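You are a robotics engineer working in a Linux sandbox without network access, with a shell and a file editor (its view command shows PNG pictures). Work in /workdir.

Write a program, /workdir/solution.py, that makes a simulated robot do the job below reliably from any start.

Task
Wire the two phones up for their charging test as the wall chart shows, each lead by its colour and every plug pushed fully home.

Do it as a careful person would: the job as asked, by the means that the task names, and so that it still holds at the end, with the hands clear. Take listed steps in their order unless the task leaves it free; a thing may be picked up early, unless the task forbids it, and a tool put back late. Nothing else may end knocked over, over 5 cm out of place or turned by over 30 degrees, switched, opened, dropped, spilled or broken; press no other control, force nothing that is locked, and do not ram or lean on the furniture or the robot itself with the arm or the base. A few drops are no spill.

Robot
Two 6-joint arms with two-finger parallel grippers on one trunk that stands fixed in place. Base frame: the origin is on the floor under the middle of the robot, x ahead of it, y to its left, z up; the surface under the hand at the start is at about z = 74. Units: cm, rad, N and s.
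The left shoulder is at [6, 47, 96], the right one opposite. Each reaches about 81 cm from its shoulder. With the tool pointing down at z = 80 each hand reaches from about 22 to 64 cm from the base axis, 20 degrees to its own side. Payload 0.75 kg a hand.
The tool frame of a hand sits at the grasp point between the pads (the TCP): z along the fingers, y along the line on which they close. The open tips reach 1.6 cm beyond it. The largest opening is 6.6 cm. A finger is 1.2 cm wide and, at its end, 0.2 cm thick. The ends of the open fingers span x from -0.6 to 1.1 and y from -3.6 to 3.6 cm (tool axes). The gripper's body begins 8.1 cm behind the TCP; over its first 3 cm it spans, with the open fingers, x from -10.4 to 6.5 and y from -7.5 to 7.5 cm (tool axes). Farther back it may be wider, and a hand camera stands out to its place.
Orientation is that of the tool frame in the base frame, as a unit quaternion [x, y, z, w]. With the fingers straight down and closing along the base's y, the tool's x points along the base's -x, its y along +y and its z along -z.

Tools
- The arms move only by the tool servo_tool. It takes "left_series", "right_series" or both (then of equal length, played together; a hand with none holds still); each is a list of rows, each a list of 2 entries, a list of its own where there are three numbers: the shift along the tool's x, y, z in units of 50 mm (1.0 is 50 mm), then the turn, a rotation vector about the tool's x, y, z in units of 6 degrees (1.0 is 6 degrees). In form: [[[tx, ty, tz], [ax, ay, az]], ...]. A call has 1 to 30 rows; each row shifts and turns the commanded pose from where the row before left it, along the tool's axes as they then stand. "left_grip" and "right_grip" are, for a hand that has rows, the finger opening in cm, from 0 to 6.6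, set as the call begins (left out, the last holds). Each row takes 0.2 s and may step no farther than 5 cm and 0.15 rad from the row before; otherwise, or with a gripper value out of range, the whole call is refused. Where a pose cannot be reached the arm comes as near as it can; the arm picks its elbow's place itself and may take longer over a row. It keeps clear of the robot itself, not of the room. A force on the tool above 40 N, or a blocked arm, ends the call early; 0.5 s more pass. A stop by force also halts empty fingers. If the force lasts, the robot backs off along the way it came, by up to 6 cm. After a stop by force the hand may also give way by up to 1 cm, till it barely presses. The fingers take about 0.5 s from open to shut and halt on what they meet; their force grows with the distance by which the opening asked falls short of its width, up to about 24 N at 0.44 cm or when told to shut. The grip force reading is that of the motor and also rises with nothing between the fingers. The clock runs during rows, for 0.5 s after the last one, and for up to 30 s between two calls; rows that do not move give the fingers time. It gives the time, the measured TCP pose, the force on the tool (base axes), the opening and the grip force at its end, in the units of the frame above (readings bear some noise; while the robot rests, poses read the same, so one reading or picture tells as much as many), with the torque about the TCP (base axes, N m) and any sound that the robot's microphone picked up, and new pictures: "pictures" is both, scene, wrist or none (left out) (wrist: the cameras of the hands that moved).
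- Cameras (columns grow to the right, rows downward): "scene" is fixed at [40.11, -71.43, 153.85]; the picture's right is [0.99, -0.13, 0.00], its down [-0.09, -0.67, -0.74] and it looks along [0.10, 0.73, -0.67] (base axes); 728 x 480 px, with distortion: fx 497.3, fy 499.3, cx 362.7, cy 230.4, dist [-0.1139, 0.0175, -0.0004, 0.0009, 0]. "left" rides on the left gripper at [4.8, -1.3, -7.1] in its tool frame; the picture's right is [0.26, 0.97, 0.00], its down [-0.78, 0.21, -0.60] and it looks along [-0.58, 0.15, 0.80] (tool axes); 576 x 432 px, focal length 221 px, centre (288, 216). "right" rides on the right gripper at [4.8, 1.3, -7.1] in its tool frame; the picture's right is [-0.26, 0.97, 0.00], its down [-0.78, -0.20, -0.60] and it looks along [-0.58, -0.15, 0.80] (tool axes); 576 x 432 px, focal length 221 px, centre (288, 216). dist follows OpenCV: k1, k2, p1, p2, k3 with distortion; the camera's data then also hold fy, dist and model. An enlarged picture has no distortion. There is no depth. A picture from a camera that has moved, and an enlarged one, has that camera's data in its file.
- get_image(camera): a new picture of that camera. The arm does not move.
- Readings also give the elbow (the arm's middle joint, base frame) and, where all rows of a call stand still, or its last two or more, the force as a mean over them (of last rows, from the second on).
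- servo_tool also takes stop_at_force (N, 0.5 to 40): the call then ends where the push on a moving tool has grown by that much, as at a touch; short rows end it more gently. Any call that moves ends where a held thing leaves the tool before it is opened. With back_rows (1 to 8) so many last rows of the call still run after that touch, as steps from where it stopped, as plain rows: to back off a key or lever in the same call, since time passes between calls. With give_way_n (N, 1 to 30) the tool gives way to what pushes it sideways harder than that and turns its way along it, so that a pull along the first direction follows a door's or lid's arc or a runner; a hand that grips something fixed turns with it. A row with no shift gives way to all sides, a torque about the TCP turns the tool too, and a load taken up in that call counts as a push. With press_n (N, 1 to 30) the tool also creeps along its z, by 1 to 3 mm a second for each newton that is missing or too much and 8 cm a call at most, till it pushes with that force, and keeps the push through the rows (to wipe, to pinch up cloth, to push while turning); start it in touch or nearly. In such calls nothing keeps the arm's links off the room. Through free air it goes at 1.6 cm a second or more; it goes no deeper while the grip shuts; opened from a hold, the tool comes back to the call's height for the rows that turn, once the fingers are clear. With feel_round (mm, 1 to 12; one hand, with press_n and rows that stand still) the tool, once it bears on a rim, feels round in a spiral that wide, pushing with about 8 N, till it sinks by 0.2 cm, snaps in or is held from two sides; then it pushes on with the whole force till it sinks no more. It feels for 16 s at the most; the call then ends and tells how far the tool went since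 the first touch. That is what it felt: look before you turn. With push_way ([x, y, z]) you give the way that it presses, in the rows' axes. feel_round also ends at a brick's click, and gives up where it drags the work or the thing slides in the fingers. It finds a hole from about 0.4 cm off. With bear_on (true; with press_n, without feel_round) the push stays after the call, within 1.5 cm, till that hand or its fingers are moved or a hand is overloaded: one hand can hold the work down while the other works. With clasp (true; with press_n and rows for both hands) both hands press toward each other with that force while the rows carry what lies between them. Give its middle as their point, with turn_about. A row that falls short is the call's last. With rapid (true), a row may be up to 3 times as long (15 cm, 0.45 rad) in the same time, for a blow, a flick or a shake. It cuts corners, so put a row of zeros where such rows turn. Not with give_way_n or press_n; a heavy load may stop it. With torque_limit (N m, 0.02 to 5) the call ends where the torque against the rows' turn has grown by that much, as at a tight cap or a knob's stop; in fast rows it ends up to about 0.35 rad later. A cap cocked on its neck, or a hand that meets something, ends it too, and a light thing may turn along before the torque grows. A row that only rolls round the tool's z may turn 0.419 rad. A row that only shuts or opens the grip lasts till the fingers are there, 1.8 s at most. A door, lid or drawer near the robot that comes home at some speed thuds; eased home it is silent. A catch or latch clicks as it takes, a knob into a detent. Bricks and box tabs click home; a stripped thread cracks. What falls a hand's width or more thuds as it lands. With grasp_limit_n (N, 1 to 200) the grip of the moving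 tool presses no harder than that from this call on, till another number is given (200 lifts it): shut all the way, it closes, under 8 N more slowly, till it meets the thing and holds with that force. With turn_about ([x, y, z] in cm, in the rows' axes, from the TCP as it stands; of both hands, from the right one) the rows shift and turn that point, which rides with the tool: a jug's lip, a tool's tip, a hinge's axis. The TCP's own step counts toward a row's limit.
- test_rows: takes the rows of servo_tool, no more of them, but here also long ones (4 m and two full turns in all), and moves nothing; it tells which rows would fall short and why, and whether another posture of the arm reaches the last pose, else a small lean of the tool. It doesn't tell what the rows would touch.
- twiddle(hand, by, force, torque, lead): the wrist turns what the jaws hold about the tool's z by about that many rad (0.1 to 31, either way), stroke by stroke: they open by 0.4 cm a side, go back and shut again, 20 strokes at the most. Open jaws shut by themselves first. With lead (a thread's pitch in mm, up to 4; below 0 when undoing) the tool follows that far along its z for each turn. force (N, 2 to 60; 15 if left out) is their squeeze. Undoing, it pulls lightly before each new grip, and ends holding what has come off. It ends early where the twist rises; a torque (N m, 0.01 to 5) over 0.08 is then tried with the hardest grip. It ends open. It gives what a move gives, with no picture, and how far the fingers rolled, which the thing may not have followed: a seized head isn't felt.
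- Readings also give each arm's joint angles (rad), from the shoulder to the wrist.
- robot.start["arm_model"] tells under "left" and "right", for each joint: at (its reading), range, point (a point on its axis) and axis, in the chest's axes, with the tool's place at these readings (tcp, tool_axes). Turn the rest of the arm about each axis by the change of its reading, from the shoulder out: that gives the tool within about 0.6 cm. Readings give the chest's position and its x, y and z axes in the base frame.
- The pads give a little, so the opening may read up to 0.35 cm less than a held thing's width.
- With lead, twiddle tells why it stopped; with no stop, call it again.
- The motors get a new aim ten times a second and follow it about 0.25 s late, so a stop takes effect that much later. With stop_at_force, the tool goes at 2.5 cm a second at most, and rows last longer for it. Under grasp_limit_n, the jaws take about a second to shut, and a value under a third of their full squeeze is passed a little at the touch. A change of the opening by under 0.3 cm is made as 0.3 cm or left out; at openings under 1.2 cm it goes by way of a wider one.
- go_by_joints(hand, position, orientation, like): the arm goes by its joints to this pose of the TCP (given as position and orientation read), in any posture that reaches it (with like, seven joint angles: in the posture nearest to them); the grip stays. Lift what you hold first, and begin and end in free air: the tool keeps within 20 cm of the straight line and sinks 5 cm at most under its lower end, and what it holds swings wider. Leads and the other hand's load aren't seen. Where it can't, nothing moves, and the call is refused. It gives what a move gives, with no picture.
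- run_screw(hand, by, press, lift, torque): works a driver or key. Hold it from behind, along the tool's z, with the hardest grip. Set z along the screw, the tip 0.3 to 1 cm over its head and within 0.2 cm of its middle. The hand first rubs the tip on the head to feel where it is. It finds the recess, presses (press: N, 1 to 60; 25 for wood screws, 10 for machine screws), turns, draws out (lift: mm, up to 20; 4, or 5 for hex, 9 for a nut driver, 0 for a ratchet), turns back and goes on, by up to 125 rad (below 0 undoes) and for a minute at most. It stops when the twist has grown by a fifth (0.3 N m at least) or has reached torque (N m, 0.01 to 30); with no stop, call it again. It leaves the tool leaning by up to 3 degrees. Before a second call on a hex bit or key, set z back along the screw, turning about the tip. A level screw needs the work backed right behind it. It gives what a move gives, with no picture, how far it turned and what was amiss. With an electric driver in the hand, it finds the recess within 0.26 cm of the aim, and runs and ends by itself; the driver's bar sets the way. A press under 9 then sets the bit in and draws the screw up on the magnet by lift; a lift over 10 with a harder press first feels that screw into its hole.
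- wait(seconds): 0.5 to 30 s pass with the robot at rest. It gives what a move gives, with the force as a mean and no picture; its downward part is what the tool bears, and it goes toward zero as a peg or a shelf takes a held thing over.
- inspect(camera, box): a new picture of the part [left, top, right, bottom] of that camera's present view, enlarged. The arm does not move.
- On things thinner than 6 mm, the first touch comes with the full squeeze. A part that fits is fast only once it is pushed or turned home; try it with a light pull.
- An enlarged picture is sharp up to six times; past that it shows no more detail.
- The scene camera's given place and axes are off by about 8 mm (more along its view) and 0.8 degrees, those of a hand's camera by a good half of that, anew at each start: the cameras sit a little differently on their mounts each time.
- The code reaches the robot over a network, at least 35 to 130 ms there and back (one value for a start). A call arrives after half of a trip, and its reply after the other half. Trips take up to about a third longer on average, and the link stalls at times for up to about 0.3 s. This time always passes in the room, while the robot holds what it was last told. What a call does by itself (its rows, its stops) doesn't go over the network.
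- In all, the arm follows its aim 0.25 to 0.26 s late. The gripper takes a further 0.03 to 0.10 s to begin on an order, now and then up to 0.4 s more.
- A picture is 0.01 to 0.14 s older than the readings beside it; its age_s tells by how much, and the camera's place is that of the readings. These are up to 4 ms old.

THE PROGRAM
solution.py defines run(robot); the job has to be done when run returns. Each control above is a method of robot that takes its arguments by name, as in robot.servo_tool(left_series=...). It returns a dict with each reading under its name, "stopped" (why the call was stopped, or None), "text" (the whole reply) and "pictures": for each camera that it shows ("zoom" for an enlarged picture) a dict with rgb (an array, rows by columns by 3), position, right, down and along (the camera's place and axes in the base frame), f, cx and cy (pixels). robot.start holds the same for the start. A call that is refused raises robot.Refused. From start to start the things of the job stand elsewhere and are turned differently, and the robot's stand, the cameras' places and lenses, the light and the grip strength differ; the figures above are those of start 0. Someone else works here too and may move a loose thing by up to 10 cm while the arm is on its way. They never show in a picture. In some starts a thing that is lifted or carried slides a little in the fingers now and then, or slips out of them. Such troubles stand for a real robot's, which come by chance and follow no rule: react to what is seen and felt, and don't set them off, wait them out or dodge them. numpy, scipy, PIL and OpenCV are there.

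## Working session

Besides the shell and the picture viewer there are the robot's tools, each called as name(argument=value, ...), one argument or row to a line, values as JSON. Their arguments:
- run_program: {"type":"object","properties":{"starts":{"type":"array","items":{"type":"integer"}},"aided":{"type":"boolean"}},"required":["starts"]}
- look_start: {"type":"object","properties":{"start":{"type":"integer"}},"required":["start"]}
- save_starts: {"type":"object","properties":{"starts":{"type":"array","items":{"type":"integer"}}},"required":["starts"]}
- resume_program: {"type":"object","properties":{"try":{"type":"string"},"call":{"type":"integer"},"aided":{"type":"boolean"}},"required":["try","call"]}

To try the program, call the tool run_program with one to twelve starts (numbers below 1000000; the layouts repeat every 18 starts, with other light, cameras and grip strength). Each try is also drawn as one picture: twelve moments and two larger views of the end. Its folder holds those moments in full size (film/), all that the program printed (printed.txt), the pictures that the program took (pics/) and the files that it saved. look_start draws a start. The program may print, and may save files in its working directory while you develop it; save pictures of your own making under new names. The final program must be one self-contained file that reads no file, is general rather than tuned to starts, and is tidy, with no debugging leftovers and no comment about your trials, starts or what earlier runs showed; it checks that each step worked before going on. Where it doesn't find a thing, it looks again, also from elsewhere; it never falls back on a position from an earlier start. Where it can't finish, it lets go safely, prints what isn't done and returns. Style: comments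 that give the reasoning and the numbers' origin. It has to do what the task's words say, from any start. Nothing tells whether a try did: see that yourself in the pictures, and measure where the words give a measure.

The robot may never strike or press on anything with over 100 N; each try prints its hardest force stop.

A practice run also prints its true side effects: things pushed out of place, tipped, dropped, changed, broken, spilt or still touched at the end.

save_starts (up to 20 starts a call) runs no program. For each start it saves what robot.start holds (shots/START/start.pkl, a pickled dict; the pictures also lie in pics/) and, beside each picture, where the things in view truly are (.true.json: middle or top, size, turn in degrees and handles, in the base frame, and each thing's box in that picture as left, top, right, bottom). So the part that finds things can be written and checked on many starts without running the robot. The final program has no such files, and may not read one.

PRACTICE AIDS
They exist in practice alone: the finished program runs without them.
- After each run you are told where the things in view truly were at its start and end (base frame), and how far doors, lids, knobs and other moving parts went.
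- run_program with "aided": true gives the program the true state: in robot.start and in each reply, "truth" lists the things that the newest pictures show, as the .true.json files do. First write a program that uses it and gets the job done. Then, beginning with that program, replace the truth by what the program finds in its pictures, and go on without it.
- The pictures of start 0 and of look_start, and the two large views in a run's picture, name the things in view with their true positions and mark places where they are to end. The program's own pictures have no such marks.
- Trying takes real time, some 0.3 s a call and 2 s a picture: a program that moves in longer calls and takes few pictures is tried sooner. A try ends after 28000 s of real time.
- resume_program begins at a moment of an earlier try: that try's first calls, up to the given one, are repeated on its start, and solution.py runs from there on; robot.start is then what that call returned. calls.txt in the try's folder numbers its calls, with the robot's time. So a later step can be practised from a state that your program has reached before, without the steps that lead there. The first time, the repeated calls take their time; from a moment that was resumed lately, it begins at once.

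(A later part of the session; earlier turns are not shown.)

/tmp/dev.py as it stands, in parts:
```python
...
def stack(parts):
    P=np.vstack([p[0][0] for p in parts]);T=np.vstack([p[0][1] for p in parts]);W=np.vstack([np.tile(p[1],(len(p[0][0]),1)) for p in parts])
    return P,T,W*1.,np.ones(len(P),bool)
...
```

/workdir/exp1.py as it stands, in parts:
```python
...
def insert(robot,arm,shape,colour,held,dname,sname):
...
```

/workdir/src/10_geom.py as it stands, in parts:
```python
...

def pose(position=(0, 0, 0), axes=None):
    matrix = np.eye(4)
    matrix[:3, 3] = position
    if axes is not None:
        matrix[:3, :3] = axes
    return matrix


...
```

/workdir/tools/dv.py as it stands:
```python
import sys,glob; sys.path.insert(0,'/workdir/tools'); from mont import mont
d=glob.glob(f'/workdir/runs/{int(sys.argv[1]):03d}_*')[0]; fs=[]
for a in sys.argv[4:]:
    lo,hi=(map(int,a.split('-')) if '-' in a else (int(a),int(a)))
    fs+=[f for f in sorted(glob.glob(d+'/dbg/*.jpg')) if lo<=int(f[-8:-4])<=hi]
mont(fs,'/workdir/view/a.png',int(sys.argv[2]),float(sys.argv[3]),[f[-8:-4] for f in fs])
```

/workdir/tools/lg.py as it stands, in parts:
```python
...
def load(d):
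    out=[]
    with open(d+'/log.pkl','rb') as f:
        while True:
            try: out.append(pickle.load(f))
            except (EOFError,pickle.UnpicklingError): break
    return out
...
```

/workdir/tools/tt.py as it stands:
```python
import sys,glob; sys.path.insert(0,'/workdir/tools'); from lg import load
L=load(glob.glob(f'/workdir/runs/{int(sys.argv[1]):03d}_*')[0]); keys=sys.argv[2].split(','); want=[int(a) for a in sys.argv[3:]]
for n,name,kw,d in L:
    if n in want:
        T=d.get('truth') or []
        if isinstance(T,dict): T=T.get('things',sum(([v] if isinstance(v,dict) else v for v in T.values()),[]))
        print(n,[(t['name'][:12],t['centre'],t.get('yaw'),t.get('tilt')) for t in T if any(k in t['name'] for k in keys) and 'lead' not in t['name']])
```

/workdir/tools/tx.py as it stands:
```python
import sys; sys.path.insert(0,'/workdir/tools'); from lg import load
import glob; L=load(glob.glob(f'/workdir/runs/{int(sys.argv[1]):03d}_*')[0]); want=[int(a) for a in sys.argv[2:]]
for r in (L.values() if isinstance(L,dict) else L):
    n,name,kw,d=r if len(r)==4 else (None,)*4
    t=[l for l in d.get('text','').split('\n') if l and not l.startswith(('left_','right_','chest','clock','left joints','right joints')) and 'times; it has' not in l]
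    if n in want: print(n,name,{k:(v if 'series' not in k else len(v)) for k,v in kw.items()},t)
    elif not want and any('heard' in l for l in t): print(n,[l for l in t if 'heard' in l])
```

```bash
cd /workdir && cut -c1-190 runs/026_start0/notes.txt | head -130
```

```text
3 R spot meter [51.6   6.04 73.92] [-1.2 -1.6  1.7] 0.97 199
3 R spot holder [ 54.39 -17.38  75.01] [-1.  -0.4  3. ] 0.89 195
6 L spot meter [52.43  5.12 74.59] [ 0.8 -2.5 -1.2] 0.96 198
6 L spot supply [52.43 25.49 75.18] [ 1.4 -2.9 -2.8] 0.9 137
9 L loose black banana [42.41 24.8  73.84] [ -3.5   0.9 -15.4] [np.float64(0.93)] 96
10 L loose black banana [44.53 32.65 74.13] [  5.9   0.5 -14.6] [np.float64(0.97)] 100
10 L PLAN black banana plug into supply MINUS 0.63 46 0 0.35
12 L plug [41.35 30.38 74.32] [  4.3  -0.7 -25. ] 0.24 21
12 L SETBACK black banana plug into supply MINUS the plug is not where it was
16 R spot meter [51.55  6.1  73.94] [-1.2 -1.5  1.8] 0.97 199
16 R spot holder [ 54.36 -17.33  75.01] [-1.  -0.4  3. ] 0.91 198
19 L spot meter [52.41  5.14 74.59] [ 0.9 -2.5 -1.1] 0.95 196
19 L spot supply [52.41 25.5  75.2 ] [ 1.4 -2.9 -2.8] 0.89 136
22 L loose black banana [42.42 24.81 73.87] [ -3.6   0.5 -15.4] [np.float64(0.92)] 95
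23 L loose black banana [44.54 32.66 74.1 ] [  6.    0.2 -14.6] [np.float64(0.96)] 99
23 L PLAN black banana plug into supply MINUS 0.62 46 0 0.35
25 L plug [41.35 30.39 74.35] [ 3.7 -1.6 -9.8] 0.33 28
25 L SETBACK black banana plug into supply MINUS the plug is not where it was
29 R spot meter [51.59  6.09 73.92] [-1.1 -1.6  1.8] 0.97 199
29 R spot holder [ 54.37 -17.34  75.01] [-1.  -0.4  3. ] 0.91 199
32 L spot meter [52.41  5.13 74.61] [ 0.9 -2.5 -1.2] 0.96 198
32 L spot supply [52.42 25.49 75.21] [ 1.4 -2.9 -2.8] 0.89 136
35 L loose black banana [44.7  32.58 74.53] [  1.1  -1.7 -14.7] [np.float64(1.0)] 98
36 L loose black banana [42.68 24.61 74.29] [  1.5  -1.1 -14.4] [np.float64(1.0)] 102
36 L PLAN black banana plug into meter MINUS 0.75 52 0 0.33
38 L plug [41.64 22.15 74.75] [  1.2  -7.7 -17.6] 0.86 80
40 L plug [41.63 21.89 74.56] [  1.   -2.6 -17.9] 0.79 66
40 L take [0.12 0.41 2.59] [ 0.6 -4.9  0.6] [-1.47  1.51  2.57]
42 L plug [41.55 21.99 74.61] [  0.   -1.1 -18.3] 0.78 62
42 L take [ 0.16 -0.23  0.18] [ 0.8 -1.7  0.5] [-10.99   7.65  17.21]
45 L held change [-0.06  0.01  0.  ] [-1.   2.1  0.7] 1.0 32 1.0
47 L held change [ 0.07  0.   -0.01] [ 0.  -0.1 -0.1] 0.88 15 1.0
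47 L tip [-4.37  1.    7.2 ] [-0.  -0.9  1.4] 1.0 100 32
50 L tip [-2.07 -0.16 -0.03] [-0.  -0.9  0.1] 0.95 35 16
52 R hold touch [-0.86 -0.32 -2.72] [-1.91 -3.01 13.18] 5.62
54 R hold [ 0.86  0.3  -0.28] [-3.72 -3.57 18.05]
56 L tip [-1.12  0.17  0.26] [ 0.1  0.4 -1.5] 0.76 28 8
58 L tip [-0.57  0.2   0.07] [-0.3 -0.4  0.6] 1.0 40 7
60 L tip [ 0.39 -0.02 -0.01] [-0.1 -0.2  0.7] 1.0 44 6
60 L SWEEP 0 [-0.86 -0.51] [ 0.39 -0.02 -0.01] [-1.99 -0.05 -0.11]
62 L tip [ 0.56  0.02 -0.01] [-0.1 -0.1  0.8] 1.0 45 6
62 L push 6 [ 0.56  0.02 -0.01] [-4.31 -0.33  2.42] slid 0.02 False
64 L tip [0.98 0.   0.02] [-0.4 -0.2  0.5] 0.98 48 5
64 L push 8 [0.98 0.   0.02] [-1.94 -2.87 -2.09] slid 0.05 False
66 L tip [1.09 0.02 0.01] [-0.2 -0.3  0.7] 1.0 50 5
66 L push 10 [1.09 0.02 0.01] [-6.87 -2.27 -1.6 ] slid 0.04 False
68 L tip [ 1.19 -0.01  0.03] [-0.7 -0.3  1. ] 1.0 50 5
68 L push 11.5 [ 1.19 -0.01  0.03] [-9.96 -0.94  1.47] slid 0.07 False
70 L tip [ 1.27 -0.03 -0.01] [-0.7 -0.3  0.9] 1.0 50 5
70 L push 13 [ 1.27 -0.03 -0.01] [-11.12  -0.67   1.41] slid 0.08 False
   [71] ['heard: snap']
73 L tip [1.65 0.01 0.03] [-0.8 -0.4  0.4] 1.0 51 4
73 L push 14 [1.65 0.01 0.03] [ 3.18 -4.83  1.03] slid 0.09 True
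82 L loose red banana [44.72  6.07 73.13] [ 0.6 -1.2 11.2] [np.float64(1.0)] 101
83 L loose red banana [43.09 14.   73.64] [ 2.8 -1.7 11.6] [np.float64(0.84)] 87
83 L PLAN red banana plug into supply PLUS 0.95 52 0 0.38
85 L plug [42.75 11.61 75.07] [ 0.9 -2.8  9.4] 1.0 92
87 L plug [42.43 11.58 74.96] [ 0.1 -2.   9.2] 0.99 86
87 L take [ 0.47 -0.12  2.43] [ 0.9 -0.9 -0.1] [-2.18  3.42  1.75]
89 L plug [42.43 11.46 74.91] [-0.1 -2.3  8.6] 0.94 75
89 L take [0.05 0.16 0.12] [0.1 0.2 0.9] [-4.68  4.65  5.77]
92 L held lost 0.44 22
96 L SETBACK red banana plug into supply PLUS the plug cannot be made out in the fingers
100 R spot meter [51.58  6.11 73.92] [-1.1 -1.5  1.9] 0.93 192
100 R spot holder [ 54.44 -17.35  74.94] [-1.1 -0.4  2.9] 0.94 204
103 L spot meter [52.41  5.14 74.58] [ 0.9 -2.5 -1.2] 0.94 194
103 L spot supply [52.44 25.51 75.17] [ 1.4 -2.9 -2.7] 0.9 138
106 L loose red banana [44.72  6.1  73.08] [ 0.6 -1.3 11.3] [np.float64(1.0)] 101
107 L loose red banana [43.77 16.71 73.63] [ 3.3 -0.8 16.4] [np.float64(1.0)] 103
107 L PLAN red banana plug into supply PLUS 0.95 52 0 0.38
109 L plug [43.5  14.37 75.1 ] [ 0.6 -2.4 14.4] 1.0 92
111 L plug [43.2  14.32 74.94] [ 0.1 -1.9 14.2] 1.0 88
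111 L take [ 0.49 -0.1   2.59] [ 0.4 -0.3 -0.2] [-2.17  2.95  2.28]
113 L plug [43.18 14.29 74.92] [-0.1 -2.4 15.1] 0.94 76
113 L take [0.07 0.01 0.12] [ 0.3 -0.  -0.7] [-6.14  4.84  7.76]
116 L held change [-0.07  0.03  0.01] [-0.  -0.4 -0.1] 0.98 50 1.0
118 L tip [-4.24  0.52  7.08] [0.2 0.  1.9] 0.97 98 32
121 L tip [-2.51  0.37 -0.08] [0.4 0.1 0.4] 1.0 26 11
123 L tip [-0.95  0.13  0.25] [ 0.2 -0.2 -0.2] 1.0 30 8
125 L tip [-0.38  0.1   0.22] [-0.2  0.  -0. ] 1.0 28 6
127 L tip [ 0.51  0.03 -0.06] [-0.2  0.5 -0.5] 1.0 38 8
127 L SWEEP 0 [-0.58 -0.81] [ 0.51  0.03 -0.06] [-1.53 -0.12 -0.71]
129 L tip [ 0.67  0.01 -0.09] [-0.8  0.4 -0.6] 1.0 38 8
129 L push 6 [ 0.67  0.01 -0.09] [-2.36 -1.45 -0.15] slid 0.03 False
131 L tip [ 0.91  0.03 -0.07] [-0.9  0.1 -0.5] 1.0 38 7
131 L push 8 [ 0.91  0.03 -0.07] [-1.65 -2.27 -2.76] slid 0.01 False
133 L tip [ 1.22  0.05 -0.1 ] [-1.   0.3 -0.7] 1.0 41 6
133 L push 10 [ 1.22  0.05 -0.1 ] [-3.84 -2.5  -1.85] slid 0.04 False
135 L tip [ 1.28 -0.   -0.09] [-1.1  0.3 -0.6] 1.0 45 6
135 L push 11.5 [ 1.28 -0.   -0.09] [-7.72 -0.65 -2.65] slid 0.05 False
137 L tip [ 1.42  0.02 -0.07] [-1.4 -0.1 -0.4] 1.0 45 6
137 L push 13 [ 1.42  0.02 -0.07] [-9.86 -1.23  0.33] slid 0.05 False
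   [138] ['heard: snap']
140 L tip [ 1.68  0.01 -0.07] [-1.4 -0.4 -0.4] 1.0 48 5
140 L push 14 [ 1.68  0.01 -0.07] [ 2.83 -3.47  2.04] slid 0.07 True
146 L loose red banana [45.52  4.83 73.69] [  2.1  -0.1 -33.5] [np.float64(0.95)] 93
146 L PLAN red banana plug into meter PLUS 0.84 64 0 0.35
148 L plug [44.39  3.24 74.43] [  1.3  -2.  -35.3] 1.0 96
150 L plug [44.18  3.08 74.53] [  1.2  -1.9 -35.6] 1.0 91
150 L take [-0.    0.33  2.17] [0.1 0.3 0. ] [-2.77  3.59  2.12]
152 L plug [44.07  2.97 74.52] [  1.4  -1.1 -35.6] 0.98 84
152 L take [0.07 0.11 0.1 ] [ 0.1 -0.9  0.2] [-5.79  5.96  6.58]
155 L held change [-0.09  0.    0.16] [-0.9 -2.8 -0.1] 1.0 59 1.0
157 L tip [-4.57  0.89  5.62] [1.1 1.8 0.2] 0.98 48 0
160 L tip [-2.95  0.22 -0.26] [ 0.4 -0.1 -0.6] 1.0 27 17
162 R hold touch [-0.77 -0.27 -2.38] [-2.87 -2.01 10.7 ] 5.43
164 R hold [ 0.43  0.61 -0.63] [ 0.02  0.14 20.84]
166 L tip [-1.06  0.23  0.12] [ 0.  -0.1  0.5] 1.0 38 14
168 L tip [-0.39  0.16  0.14] [ 0.1 -0.7 -0.2] 1.0 39 10
170 L tip [ 0.33 -0.03 -0.02] [ 0.2 -0.6 -0.5] 1.0 41 9
170 L SWEEP 0 [-0.89 -0.46] [ 0.33 -0.03 -0.02] [-1.54  0.25 -0.32]
172 L tip [ 0.52  0.01 -0.01] [-0.  -0.6  0. ] 1.0 40 9
172 L push 6 [ 0.52  0.01 -0.01] [-3.11 -2.67  1.33] slid 0.06 False
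174 L tip [ 0.93 -0.01 -0.04] [-0.5 -0.9  0.3] 1.0 39 8
174 L push 8 [ 0.93 -0.01 -0.04] [-2.07 -4.62 -2.12] slid 0.04 False
176 L tip [ 1.09  0.   -0.02] [-0.6 -1.1  0.5] 1.0 40 8
176 L push 10 [ 1.09  0.   -0.02] [-7.58 -1.07  0.06] slid 0.05 False
178 L tip [ 1.19 -0.03 -0.04] [-1.1 -0.7  0. ] 1.0 47 8
178 L push 11.5 [ 1.19 -0.03 -0.04] [-8.41 -2.53 -0.15] slid 0.05 False
   [179] ['heard: snap']
182 L tip [ 1.66 -0.01 -0.01] [-1.1 -1.3 -0.2] 1.0 51 6
182 L push 13 [ 1.66 -0.01 -0.01] [ 1.51 -1.46 -2.26] slid 0.09 True
192 R loose blue wide USB [40.67 -3.48 73.61] [2.4 1.6 0.7] [np.float64(1.0), np.float64(0.58)] 105
192 R PLAN blue wide USB plug into meter OUT B 0.85 52 0 0.34
194 R plug [40.22 -2.46 74.78] [-0.7 -3.   2.4] 1.0 94
196 R plug [40.04 -2.45 74.75] [-1.  -2.4  2.4] 0.98 88
196 R take [ 0.52 -0.57  2.39] [-0.5 -0.4 -0.4] [-1.59 -4.82  2.28]
198 R plug [40.04 -2.38 74.75] [-0.9 -2.3  2.7] 0.99 81
198 R take [ 0.08 -0.01 -0.  ] [ 0.2 -0.2 -0. ] [-4.22 -7.16  6.45]
203 R tip [-5.42 -0.07  6.68] [-0.3  0.2 -0.6] 1.0 82 24
```

```bash
cd /workdir && cut -c1-170 runs/026_start0/notes.txt | sed -n '131,344p' | grep -v " tip \["
```

```text
208 L hold touch [-0.85  0.02 -2.2 ] [-2.11  3.06 11.18] 5.28
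210 L hold [ 0.86 -0.01 -0.81] [-0.24  1.15 21.38]
216 R SWEEP 0 [ 0.94 -0.35] [0.1  0.08 0.04] [-4.88 -2.5   2.29]
218 R push 6 [0.25 0.07 0.02] [-2.53  6.41  1.43] slid 0.03 False
220 R push 8 [ 0.35  0.   -0.  ] [-4.79  3.47  0.45] slid 0.02 False
222 R push 10 [ 0.43  0.02 -0.  ] [-7.1   3.37  0.43] slid 0.02 False
224 R push 11.5 [0.48 0.03 0.03] [-9.78  1.76  1.19] slid 0.03 False
   [225] ['heard: snap']
228 R push 13 [ 0.9  -0.02 -0.  ] [ 4.1  3.5 -2.1] slid 0.04 True
238 R loose blue small USB [ 40.71 -12.6   73.61] [ -1.   -1.3 -24.6] [np.float64(0.27), np.float64(0.98)] 89
238 R PLAN blue small USB plug into holder blue phone 0.98 58 0 0.39
240 R plug [ 40.86 -11.4   74.73] [ -0.8  -3.  -23.6] 1.0 94
242 R plug [ 40.66 -11.4   74.64] [ -0.6  -3.  -23.2] 0.99 89
242 R take [ 0.63 -0.31  2.37] [-0.8  0.  -0.5] [-2.23 -4.41  1.53]
244 R plug [ 40.65 -11.33  74.63] [ -1.   -2.6 -23.1] 0.98 83
244 R take [0.14 0.02 0.08] [ 0.7 -0.4  0.1] [-4.13 -6.36  6.71]
258 R SWEEP 0 [ 0.58 -0.82] [ 0.23 -0.06  0.04] [-5.26 -1.4   2.08]
260 R push 6 [ 0.31 -0.02 -0.01] [-4.99 -0.18  0.89] slid 0.03 False
262 R push 8 [ 0.38 -0.01  0.  ] [-5.95  1.46  1.06] slid 0.01 False
264 R push 10 [ 0.41  0.   -0.  ] [-7.78  0.52 -0.03] slid 0.02 False
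   [265] ['heard: snap']
267 R push 11.5 [ 0.63 -0.01 -0.02] [3.35 2.72 2.27] slid 0.02 True
274 L loose white wide USB [ 49.52 -21.78  73.11] [  2.5  -1.9 -29.8] [np.float64(1.0), np.float64(0.75)] 90
274 L PLAN white wide USB plug into meter OUT A 0.0 76 0 0.37
278 R loose white small USB [ 44.48 -30.54  74.18] [ -0.2  -0.5 -30.1] [np.float64(0.47), np.float64(1.0)] 101
279 R loose white wide USB [ 48.5  -23.57  74.22] [ -1.7  -0.8 -30. ] [np.float64(0.8), np.float64(0.49)] 82
279 R PLAN white wide USB plug into meter OUT A 0.47 40 0 0.37
281 R plug [ 48.31 -22.1   75.02] [ -1.2  -2.  -28.6] 1.0 87
283 R plug [ 48.09 -22.11  74.87] [ -1.2  -1.6 -28.5] 0.96 81
283 R take [ 0.55 -0.25  2.53] [-0.3  0.2 -0.2] [-2.35 -3.36  2.46]
285 R plug [ 48.18 -22.11  74.86] [ -1.   -2.  -28.3] 0.77 61
285 R take [0.03 0.   0.03] [-0.  -0.2 -0.2] [-4.72 -4.29  7.04]
288 R held lost 0.35 18
292 L SETBACK white wide USB plug into meter OUT A the plug cannot be made out in the fingers
295 R spot meter [51.6   6.2  73.86] [-1.  -1.3  2.1] 0.76 157
295 R spot holder [ 54.4  -17.33  74.95] [-1.2 -0.3  3.1] 0.84 183
298 L spot meter [52.41  5.15 74.56] [ 1.1 -2.5 -0.8] 0.79 163
298 L spot supply [52.41 25.49 75.16] [ 1.4 -2.9 -2.8] 0.87 135
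301 L loose white wide USB [ 49.78 -23.37  73.04] [  2.4  -1.9 -33.6] [np.float64(1.0), np.float64(0.7)] 89
301 L PLAN white wide USB plug into meter OUT A 0.0 76 0 0.37
305 R loose white small USB [ 44.41 -30.58  74.13] [ -0.5  -0.3 -30. ] [np.float64(0.45), np.float64(1.0)] 101
306 R loose white wide USB [ 48.73 -25.19  74.12] [ -1.4  -0.2 -33.8] [np.float64(0.87), np.float64(0.6)] 89
306 R PLAN white wide USB plug into meter OUT A 0.35 40 0 0.37
306 R ASIDE white wide USB plug into meter OUT A [ 48.73 -25.19  74.12] [ -1.4  -0.2 -33.8] [47.    3.   74.48] [0.  0.  2.1] 64 3.8539393
308 R plug [ 48.57 -24.27  74.83] [ -1.5  -1.7 -32.7] 0.87 84
310 R plug [ 48.41 -24.14  74.75] [ -1.2  -1.8 -32.6] 0.6 56
310 R take [ 0.53 -0.31  2.53] [-0.4  0.5 -0. ] [-2.63 -2.74  2.12]
312 R plug [ 47.93 -24.63  74.89] [ -2.   -6.5 -38. ] 0.87 79
312 R take [0.49 0.88 0.1 ] [-0.1  4.   5.2] [-4.67 -4.78  9.13]
314 R plug [ 47.67 -25.56  74.81] [ -1.1  -3.2 -38.7] 0.93 77
314 R take [-0.66  0.69  0.16] [-0.2 -3.4  0.5] [-9.94 -6.44 17.81]
316 R plug [ 47.36 -26.05  74.82] [ -1.5  -5.  -40.5] 0.89 79
316 R take [-0.11  0.57 -0.04] [-0.4  1.6  2. ] [-12.95  -7.79  22.76]
   [317] ['stopped in row 1 (right hand): the force on the tool passed its limit at 40 N (the readings are from after the']
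318 R opening 2.0
322 L SETBACK white wide USB plug into meter OUT A the plug is not in the fingers
325 R spot meter [51.62  6.21 73.88] [-1.  -1.3  2.1] 0.76 157
325 R spot holder [ 54.4  -17.31  74.99] [-1.1 -0.3  3.1] 0.83 180
328 L spot meter [52.41  5.12 74.59] [ 1.  -2.5 -0.9] 0.77 159
328 L spot supply [52.35 25.43 75.23] [ 1.4 -2.9 -3. ] 0.84 126
332 R loose white wide USB [ 47.93 -26.52  74.7 ] [ -0.4  -0.3 -40.9] [np.float64(0.99), np.float64(0.53)] 97
333 R loose white small USB [ 44.62 -30.32  74.54] [ -1.3  -0.7 -30.5] [np.float64(0.42), np.float64(1.0)] 96
333 R PLAN white small USB plug into holder white phone 0.98 58 0 0.39
335 R plug [ 44.25 -29.34  74.8 ] [ -0.7  -2.4 -28.3] 0.92 89
337 R plug [ 43.98 -29.19  74.76] [ -2.   -4.4 -28. ] 0.77 72
337 R take [ 0.58 -0.69  2.38] [ 0.2  2.4 -0.5] [-2.3  -2.46  2.33]
339 R plug [ 44.01 -29.1   74.65] [ -1.   -1.6 -27.9] 0.99 82
339 R take [ 0.13 -0.06  0.07] [-0.4 -3.1 -0.6] [-4.74 -3.46  5.87]
342 R held change [ 0.26 -0.11 -0.91] [-1.6 16.4 -2.1] 0.53 29 1.2
344 R held change [ 0.6   0.13 -0.62] [-0.  11.6 -0.2] 0.54 42 1.2
347 R held lost 0.42 32
351 L SETBACK white small USB plug into holder white phone the plug cannot be made out in the fingers
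354 R spot meter [51.71  6.27 73.83] [-0.9 -1.2  2.3] 0.76 156
354 R spot holder [ 54.48 -17.32  74.96] [-1.2 -0.4  3. ] 0.85 186
357 L spot meter [52.41  5.12 74.61] [ 1.1 -2.4 -0.8] 0.79 163
357 L spot supply [52.36 25.41 75.25] [ 1.3 -3.  -3. ] 0.84 125
361 R loose white wide USB [ 46.   -24.97  74.57] [ -0.   -0.8 -38.3] [np.float64(1.0), np.float64(0.54)] 99
362 R loose white small USB [ 44.   -30.78  74.54] [ -1.5  -1.4 -28.4] [np.float64(0.4), np.float64(1.0)] 98
362 R PLAN white small USB plug into holder white phone 0.98 58 0 0.39
364 R plug [ 43.62 -29.66  75.17] [ -3.5  -9.4 -25.7] 0.76 74
366 R plug [ 43.37 -29.45  74.77] [ -2.3  -3.7 -25.9] 0.88 80
366 R take [ 0.71 -0.63  2.89] [-0.5 -5.8 -0.1] [-2.24 -2.5   2.37]
368 R plug [ 43.41 -29.48  74.66] [ -1.2  -2.4 -25.7] 0.99 82
368 R take [-0.04  0.01  0.06] [-0.7 -1.7 -0.7] [-4.92 -3.43  7.18]
371 R held lost 0.39 20
375 L SETBACK white small USB plug into holder white phone the plug cannot be made out in the fingers
378 R spot meter [51.63  6.17 73.85] [-1.  -1.3  2.1] 0.76 157
378 R spot holder [ 54.39 -17.35  74.98] [-1.2 -0.3  3. ] 0.87 190
381 L spot meter [52.42  5.15 74.62] [ 1.1 -2.5 -0.8] 0.81 166
381 L spot supply [52.36 25.45 75.26] [ 1.3 -3.  -3. ] 0.85 128
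384 L loose black banana [44.7  33.56 74.  ] [ 0.2 -0.8 50.4] [np.float64(0.97)] 98
384 L PLAN black banana plug into supply MINUS 0.88 46 0 0.35
386 L plug [45.09 31.31 75.06] [ 0.3 -4.3 48. ] 0.96 86
388 L plug [44.81 31.17 74.99] [-0.1 -3.1 47.5] 0.78 65
388 L take [ 0.32 -0.06  2.4 ] [ 0.6 -1.2  0.3] [-2.44  2.08  2.16]
390 L plug [44.75 31.09 74.95] [ 0.  -2.4 47.4] 0.83 64
390 L take [ 0.16 -0.04  0.17] [-0.5 -1.   0. ] [-7.86  2.05 11.  ]
393 L held change [-0.19 -0.02  0.08] [-3.   0.5 -0.2] 1.0 31 1.0
404 L SWEEP 0 [-0.33 -0.94] [ 0.4   0.01 -0.03] [-2.09 -0.04 -0.85]
406 L push 6 [ 0.6   0.04 -0.05] [-4.09 -1.23  1.08] slid 0.03 False
408 L push 8 [ 0.77  0.01 -0.06] [-2.69 -0.58 -2.18] slid 0.04 False
410 L push 10 [ 1.11  0.04 -0.04] [-4.17 -2.48 -3.14] slid 0.04 False
412 L push 11.5 [ 1.12  0.04 -0.01] [-7.09 -1.01 -0.5 ] slid 0.05 False
414 L push 13 [ 1.2   0.04 -0.02] [-10.09  -0.18   0.42] slid 0.04 False
416 L push 14 [ 1.3   0.03 -0.02] [-11.55  -0.54  -0.3 ] slid 0.05 False
   [417] ['heard: snap']
419 L push 15 [1.59 0.05 0.02] [ 2.57 -2.08  1.04] slid 0.07 True
425 L loose white wide USB [ 46.87 -23.37  72.99] [  2.7  -2.1 -37.4] [np.float64(1.0), np.float64(0.68)] 90
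425 L PLAN white wide USB plug into meter OUT A 0.0 76 0 0.37
429 R loose white wide USB [ 45.79 -25.15  74.12] [ -1.5  -1.1 -37.6] [np.float64(1.0), np.float64(0.53)] 104
429 R PLAN white wide USB plug into meter OUT A 0.34 40 0 0.37
429 R ASIDE white wide USB plug into meter OUT A [ 45.79 -25.15  74.12] [ -1.5  -1.1 -37.6] [46.    3.   74.48] [0.  0.  2.1] 64 4.1133366
431 R plug [ 45.7  -24.19  74.83] [ -1.   -2.  -36.4] 0.95 92
433 R plug [ 45.49 -24.06  74.77] [ -1.4  -1.8 -36.2] 0.88 84
433 R take [ 0.6  -0.48  2.43] [-0.3 -0.1 -0.4] [-2.32 -2.63  1.35]
435 R plug [ 45.51 -23.99  74.84] [ -1.7  -5.4 -35.6] 0.88 78
435 R take [ 0.04 -0.13 -0.1 ] [-0.8  3.2 -0.8] [-5.75 -4.73  6.74]
447 L loose white wide USB [47.5   5.02 74.09] [ 2.4 -2.  32.4] [np.float64(1.0), np.float64(0.75)] 104
447 L PLAN white wide USB plug into meter OUT A 0.19 70 0 0.37
447 L ASIDE white wide USB plug into meter OUT A [47.5   5.02 74.09] [ 2.4 -2.  32.4] [43.    6.   74.48] [ 0.   0.  -0.8] 64 3.564717
449 L plug [46.89  3.76 75.08] [ 0.7 -3.7 31.1] 1.0 96
451 L plug [46.62  3.55 74.99] [ 0.3 -3.7 30.6] 0.99 93
451 L take [0.29 0.15 2.  ] [ 1.5 -0.   0.1] [-3.86  5.91  1.45]
453 L plug [46.38  3.7  74.94] [ 0.4 -3.6 31.4] 0.91 81
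453 L take [ 0.23 -0.19  0.05] [-0.  -0.1 -0.8] [-6.07  7.65  4.61]
456 L held change [-0.01 -0.08  0.12] [-0.6 -1.7 -3.6] 0.93 66 1.62
465 R loose white wide USB [43.69  6.6  73.75] [-1.1 -0.2 36.1] [np.float64(0.99), np.float64(0.82)] 94
466 R loose white small USB [ 41.64 -23.93  74.33] [  0.1  -0.8 -54.6] [np.float64(0.38), np.float64(1.0)] 98
466 R PLAN white small USB plug into holder white phone 0.98 58 0 0.39
468 R plug [ 41.45 -23.14  74.84] [ -0.5  -3.  -52.7] 0.99 95
470 R plug [ 41.24 -23.01  74.73] [ -0.7  -2.6 -52.5] 0.93 86
470 R take [ 0.72 -0.32  2.55] [-0.3 -0.6 -0.7] [-1.88 -3.37  1.87]
472 R plug [ 41.24 -22.96  74.7 ] [ -0.8  -2.  -52.4] 0.94 79
472 R take [-0.04  0.05  0.02] [ 0.6 -0.4  0. ] [-3.62 -3.54  5.  ]
475 R held change [-0.13 -0.01  0.06] [ 0.8 -2.  -0.4] 0.82 49 1.2
477 R held change [ 0.01 -0.01 -0.01] [-0.1 -0.3 -0.1] 0.69 27 1.2
   [485] ['heard: pop']
486 R SWEEP 0 [ 0.83 -0.56] [ 0.11  0.03 -0.08] [-6.82 -1.76  1.54]
488 R push 6 [ 0.17 -0.   -0.1 ] [-5.44  0.23 -2.21] slid 0.06 False
490 R push 8 [ 0.22 -0.41 -0.07] [-7.76  0.06 -2.11] slid 0.43 False
492 R push 10 [ 0.3  -0.78 -0.12] [-7.41 -0.33  0.21] slid 0.78 False
494 R push 11.5 [ 0.36 -0.87 -0.08] [-8.81  2.48  1.38] slid 0.85 False
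496 R push 13 [ 0.41 -0.93 -0.08] [-11.08   1.15  -0.06] slid 0.9 False
   [497] ['heard: snap']
499 R push 14 [ 0.7  -1.79 -0.05] [4.94 4.46 1.29] slid 1.73 True
506 L loose white wide USB [44.44  8.3  73.88] [ 2.4 -1.6 47.7] [np.float64(1.0), np.float64(0.5)] 105
506 L PLAN white wide USB plug into meter OUT A 0.46 64 0 0.37
508 L plug [44.29  7.67 74.37] [ 0.4 -2.6 46.6] 0.81 78
510 L plug [43.66  6.91 74.92] [ 0.1 -3.8 45.7] 0.98 92
510 L take [1.01 0.17 1.36] [1.4 0.6 0.3] [-3.68  5.12  1.53]
512 L plug [43.05  7.06 74.92] [-0.2 -3.8 49.7] 0.84 75
512 L take [ 0.34 -0.45  0.02] [ 0.3  0.1 -3.8] [-5.23  6.16  5.19]
514 L plug [42.77  7.21 74.94] [ 0.1 -4.1 51. ] 0.91 81
514 L take [ 0.02 -0.38  0.03] [-0.2  0.1 -1.3] [-7.62  9.02  9.76]
519 L held change [ 0.04  0.02 -0.02] [-0.1 -0.8  0.3] 0.77 49 1.6
524 R hold touch [-0.71 -0.06 -2.45] [-0.66 -0.8  10.55] 5.0
526 R hold [ 0.69  0.09 -0.56] [ 0.64  0.01 19.78]
532 L SWEEP 0 [-0.94 -0.35] [ 0.15 -0.07  0.06] [-3.62  1.96  1.79]
534 L push 6 [ 0.37 -0.19  0.08] [-3.48 -4.98  2.39] slid 0.23 False
536 L push 8 [ 0.42 -0.52  0.04] [-6.84 -1.06  0.75] slid 0.52 False
538 L push 10 [ 0.47 -0.74  0.05] [-4.49 -6.59  2.26] slid 0.74 False
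   [539] ['heard: snap']
542 L push 11.5 [ 0.93 -0.98  0.06] [ 4.04 -4.82 -2.25] slid 1.02 True
```

```bash
cd /workdir && python3 tools/dv.py 26 3 0.8 12 92 288 347 371 116
```

```text
(no output)
```

View /workdir/view/a.png

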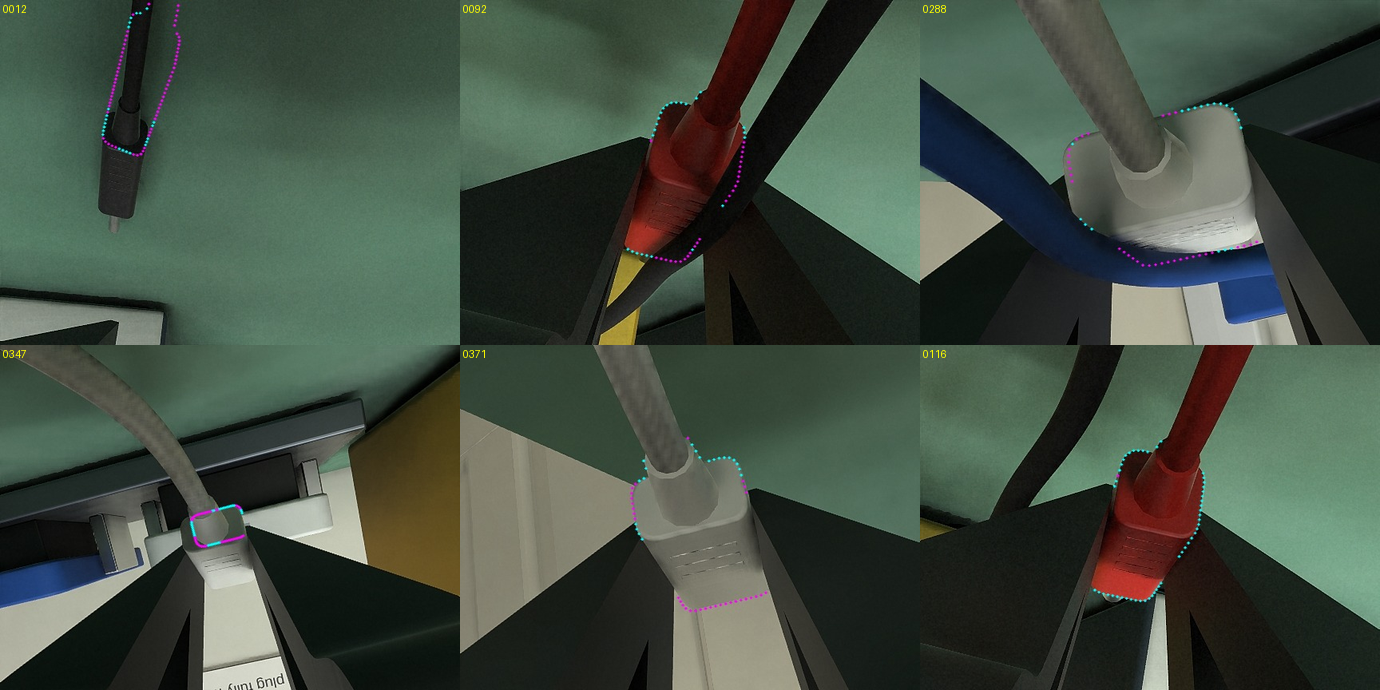

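```bash
cd /workdir && python3 tools/dv.py 26 3 0.8 477 480 482 484 486 492 && python3 tools/tt.py 26 'blue,white' 472 477 480 482 484 486 | cut -c1-900
```

```text
472 [('blue wide us', [49.7, -2.0, 78.0], -90.0, 90), ('blue small u', [52.2, -22.8, 77.2], -103.0, 115), ('white wide u', [42.2, 6.4, 74.5], -55.0, 90), ('white small ', [40.1, -22.2, 74.4], -145.0, 90)]
477 [('blue wide us', [49.7, -2.0, 78.0], -90.0, 90), ('blue small u', [52.2, -22.8, 77.2], -103.0, 115), ('white wide u', [42.3, 6.4, 74.5], -50.0, 90), ('white small ', [45.8, -12.8, 84.6], -90.0, 88)]
480 [('blue wide us', [49.7, -2.0, 78.0], -90.0, 90), ('blue small u', [52.2, -22.8, 77.2], -103.0, 115), ('white wide u', [42.3, 6.3, 74.5], -48.0, 90), ('white small ', [48.8, -13.0, 77.6], -89.0, 93)]
482 [('blue wide us', [49.7, -2.0, 78.0], -90.0, 90), ('blue small u', [52.2, -22.8, 77.2], -103.0, 115), ('white wide u', [42.3, 6.3, 74.5], -48.0, 90), ('white small ', [50.5, -12.4, 78.2], -88.0, 92)]
484 [('blue wide us', [49.7, -2.0, 78.0], -90.0, 90), ('blue small u', [52.2, -22.8, 77.2], -103.0, 115), ('white wide u', [42.3, 6.3, 74.5], -46.0, 90), ('white small ', [51.1, -12.4, 78.3], -88.0, 92)]
486 [('blue wide us', [49.7, -2.0, 78.0], -90.0, 90), ('blue small u', [52.4, -23.0, 74.5], -116.0, 87), ('white wide u', [42.3, 6.3, 74.5], -46.0, 90), ('white small ', [51.7, -12.2, 78.0], -88.0, 89)]
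```

View /workdir/view/a.png

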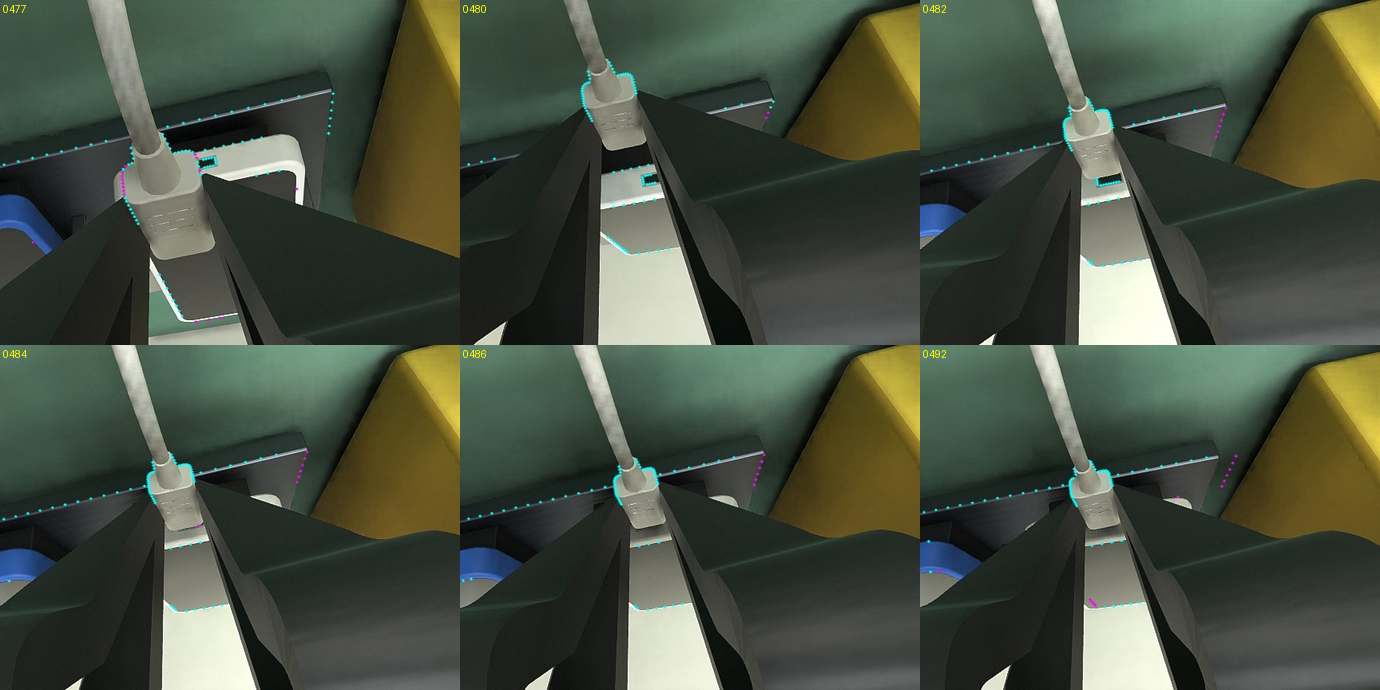

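```bash
cd /workdir && cat > tools/tw.py <<'E'
"""tw.py RUN key : print the truth of things whose name holds key, whenever it changes"""
import sys,glob; sys.path.insert(0,'/workdir/tools'); from lg import load
import numpy as np
L=load(glob.glob(f'/workdir/runs/{int(sys.argv[1]):03d}_*')[0]); key=sys.argv[2]; last={}
for n,name,kw,d in L:
    for t in d.get('truth') or []:
        if key in t['name'] and 'lead' not in t['name']:
            v=np.r_[t['centre'],(t.get('yaw') or 0)/10,(t.get('tilt') or 0)/10]
            if t['name'] not in last or np.abs(v-last[t['name']]).max()>float(sys.argv[3]) if len(sys.argv)>3 else 0.15:
                print(n,t['name'][:20],t['centre'],t.get('yaw'),t.get('tilt')); last[t['name']]=v
E
python3 tools/tw.py 26 'blue small' 0.15 | tail -22; python3 tools/tx.py 26; python3 - <<'E'
import sys,glob; sys.path.insert(0,'/workdir/tools'); from lg import load
L=load(glob.glob('/workdir/runs/026_*')[0])
for n,name,kw,d in L:
    if n==279:
        for t in d['truth']: print(t)
E
```

```text
248 blue small usb plug [47.0, -23.4, 85.5] -90.0 87
250 blue small usb plug [47.6, -23.3, 78.7] -89.0 89
251 blue small usb plug [48.8, -23.6, 77.7] -89.0 88
253 blue small usb plug [50.7, -23.3, 78.4] -89.0 88
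255 blue small usb plug [51.2, -23.4, 78.3] -89.0 89
257 blue small usb plug [51.9, -23.4, 78.2] -89.0 86
263 blue small usb plug [52.1, -23.3, 78.1] -89.0 86
265 blue small usb plug [52.3, -23.3, 78.1] -89.0 86
268 blue small usb plug [52.3, -23.2, 78.0] -93.0 89
269 blue small usb plug [52.3, -23.4, 78.0] -87.0 89
286 blue small usb plug [52.3, -23.2, 78.0] -91.0 90
287 blue small usb plug [52.3, -23.2, 78.0] -93.0 89
289 blue small usb plug [52.3, -23.2, 78.4] -92.0 78
290 blue small usb plug [52.3, -23.3, 78.0] -90.0 90
309 blue small usb plug [52.3, -23.2, 77.7] -92.0 100
311 blue small usb plug [52.4, -23.1, 77.3] -95.0 114
313 blue small usb plug [52.2, -22.9, 77.8] -103.0 96
317 blue small usb plug [52.2, -22.9, 77.8] -101.0 96
321 blue small usb plug [52.2, -22.8, 77.8] -104.0 95
343 blue small usb plug [52.2, -22.9, 77.8] -102.0 95
348 blue small usb plug [52.2, -22.8, 77.2] -102.0 115
485 blue small usb plug [52.4, -23.0, 74.5] -116.0 87
71 ['heard: snap']
138 ['heard: snap']
179 ['heard: snap']
225 ['heard: snap']
265 ['heard: snap']
417 ['heard: snap']
485 ['heard: pop']
497 ['heard: snap']
539 ['heard: snap']
{'name': 'red lead', 'centre': [38.4, 16.1, 76.1], 'corners': [[32.4, 19.3, 74.2], [32.2, 13.4, 75.2], [47.4, 8.5, 78.0], [47.0, 22.9, 78.0]], 'top_z': 78.0}
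{'name': 'red banana plug', 'centre': [49.6, 22.8, 78.0], 'size': [1.1, 1.1, 5.3], 'yaw': -92.0, 'tilt': 90, 'foot_top_z': [77.4, 78.6]}
{'name': 'red banana plug', 'centre': [49.9, 8.5, 78.0], 'size': [1.1, 1.1, 5.3], 'yaw': -90.0, 'tilt': 90, 'foot_top_z': [77.4, 78.6]}
{'name': 'black lead', 'centre': [37.1, 16.8, 75.3], 'corners': [[32.4, 18.8, 74.5], [32.9, 10.6, 74.5], [47.4, 13.0, 78.0], [41.7, 29.2, 74.5]], 'top_z': 78.0}
{'name': 'black banana plug', 'centre': [43.3, 31.2, 74.5], 'size': [1.1, 1.1, 5.3], 'yaw': -39.0, 'tilt': 90, 'foot_top_z': [74.0, 75.1]}
{'name': 'black banana plug', 'centre': [49.9, 13.0, 78.0], 'size': [1.1, 1.1, 5.3], 'yaw': -90.0, 'tilt': 90, 'foot_top_z': [77.4, 78.6]}
{'name': 'blue lead', 'centre': [40.8, -13.4, 76.3], 'corners': [[36.7, -8.1, 75.2], [37.8, -18.8, 75.3], [50.4, -23.4, 78.0], [47.5, -2.0, 78.0]], 'top_z': 78.0}
{'name': 'blue wide usb plug', 'centre': [49.7, -2.0, 78.0], 'size': [1.7, 1.0, 4.5], 'yaw': -90.0, 'tilt': 90, 'foot_top_z': [77.5, 78.5]}
{'name': 'blue small usb plug', 'centre': [52.3, -23.4, 78.0], 'size': [1.3, 0.8, 4.0], 'yaw': -87.0, 'tilt': 89, 'foot_top_z': [77.5, 78.5]}
{'name': 'white lead', 'centre': [34.9, -19.7, 74.2], 'corners': [[27.6, -18.5, 74.2], [41.0, -28.1, 74.4], [44.9, -21.1, 74.5], [30.6, -13.8, 74.2]], 'top_z': 74.5}
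{'name': 'white wide usb plug', 'centre': [46.7, -22.2, 74.5], 'size': [1.7, 1.0, 4.5], 'yaw': -121.0, 'tilt': 90, 'foot_top_z': [74.0, 75.0]}
{'name': 'white small usb plug', 'centre': [42.6, -29.1, 74.4], 'size': [1.3, 0.8, 4.0], 'yaw': -121.0, 'tilt': 90, 'foot_top_z': [74.0, 74.8]}
{'name': 'phone holder', 'centre': [61.3, -17.6, 76.3], 'size': [22.0, 15.2, 4.7], 'yaw': -89.0, 'tilt': 0, 'foot_top_z': [74.0, 78.7]}
{'name': 'charge meter', 'centre': [58.0, 5.5, 78.8], 'size': [20.0, 14.0, 9.6], 'yaw': -90.0, 'tilt': 0, 'foot_top_z': [74.0, 83.6]}
{'name': 'bench supply', 'centre': [60.4, 25.3, 81.5], 'size': [12.6, 20.9, 15.0], 'yaw': -92.0, 'tilt': 0, 'foot_top_z': [74.0, 89.0]}
```

```bash
cd /workdir && ls shots/0 shots/0/pics; cat > tools/top.py <<'E'
import json,cv2,numpy as np,sys
S=5.0
def P(x,y): return (int((50-y)*S),int((72-x)*S))
tiles=[]
COL={'red':(0,0,220),'black':(0,0,0),'blue':(220,80,0),'white':(255,255,255)}
for s in range(18):
    j=json.load(open(f'/workdir/shots/{s}/pics/000_scene.json')); im=cv2.imread(f'/workdir/shots/{s}/pics/000_scene.png')
    K=np.array([[j['f'],0,j['cx']],[0,j.get('fy',j['f']),j['cy']],[0,0,1]]); R=np.array([j['right'],j['down'],j['along']]); 
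    v,u=np.mgrid[0:int(52*S),0:int(92*S)]
    pts=np.stack([72-v/S,46-u/S,74.3+0*u],-1).reshape(-1,3).astype(float)
    px=cv2.projectPoints((pts-j['position'])@R.T,np.zeros(3),np.zeros(3),K,np.array(j['dist'],float))[0].reshape(u.shape+(2,)).astype('f4')
    t=cv2.remap(im,px,None,cv2.INTER_CUBIC); cv2.putText(t,str(s),(4,18),0,0.6,(0,255,255),2); tiles.append(t)
im=np.vstack([np.hstack(tiles[i:i+3]) for i in range(0,18,3)]); cv2.imwrite('/workdir/view/a.png',im); print(im.shape)
E
python3 tools/top.py
```

```text
shots/0:
pics
start.pkl

shots/0/pics:
000_left.json
000_left.png
000_left.true.json
000_right.json
000_right.png
000_right.true.json
000_scene.json
000_scene.png
000_scene.true.json
(1560, 1380, 3)
```

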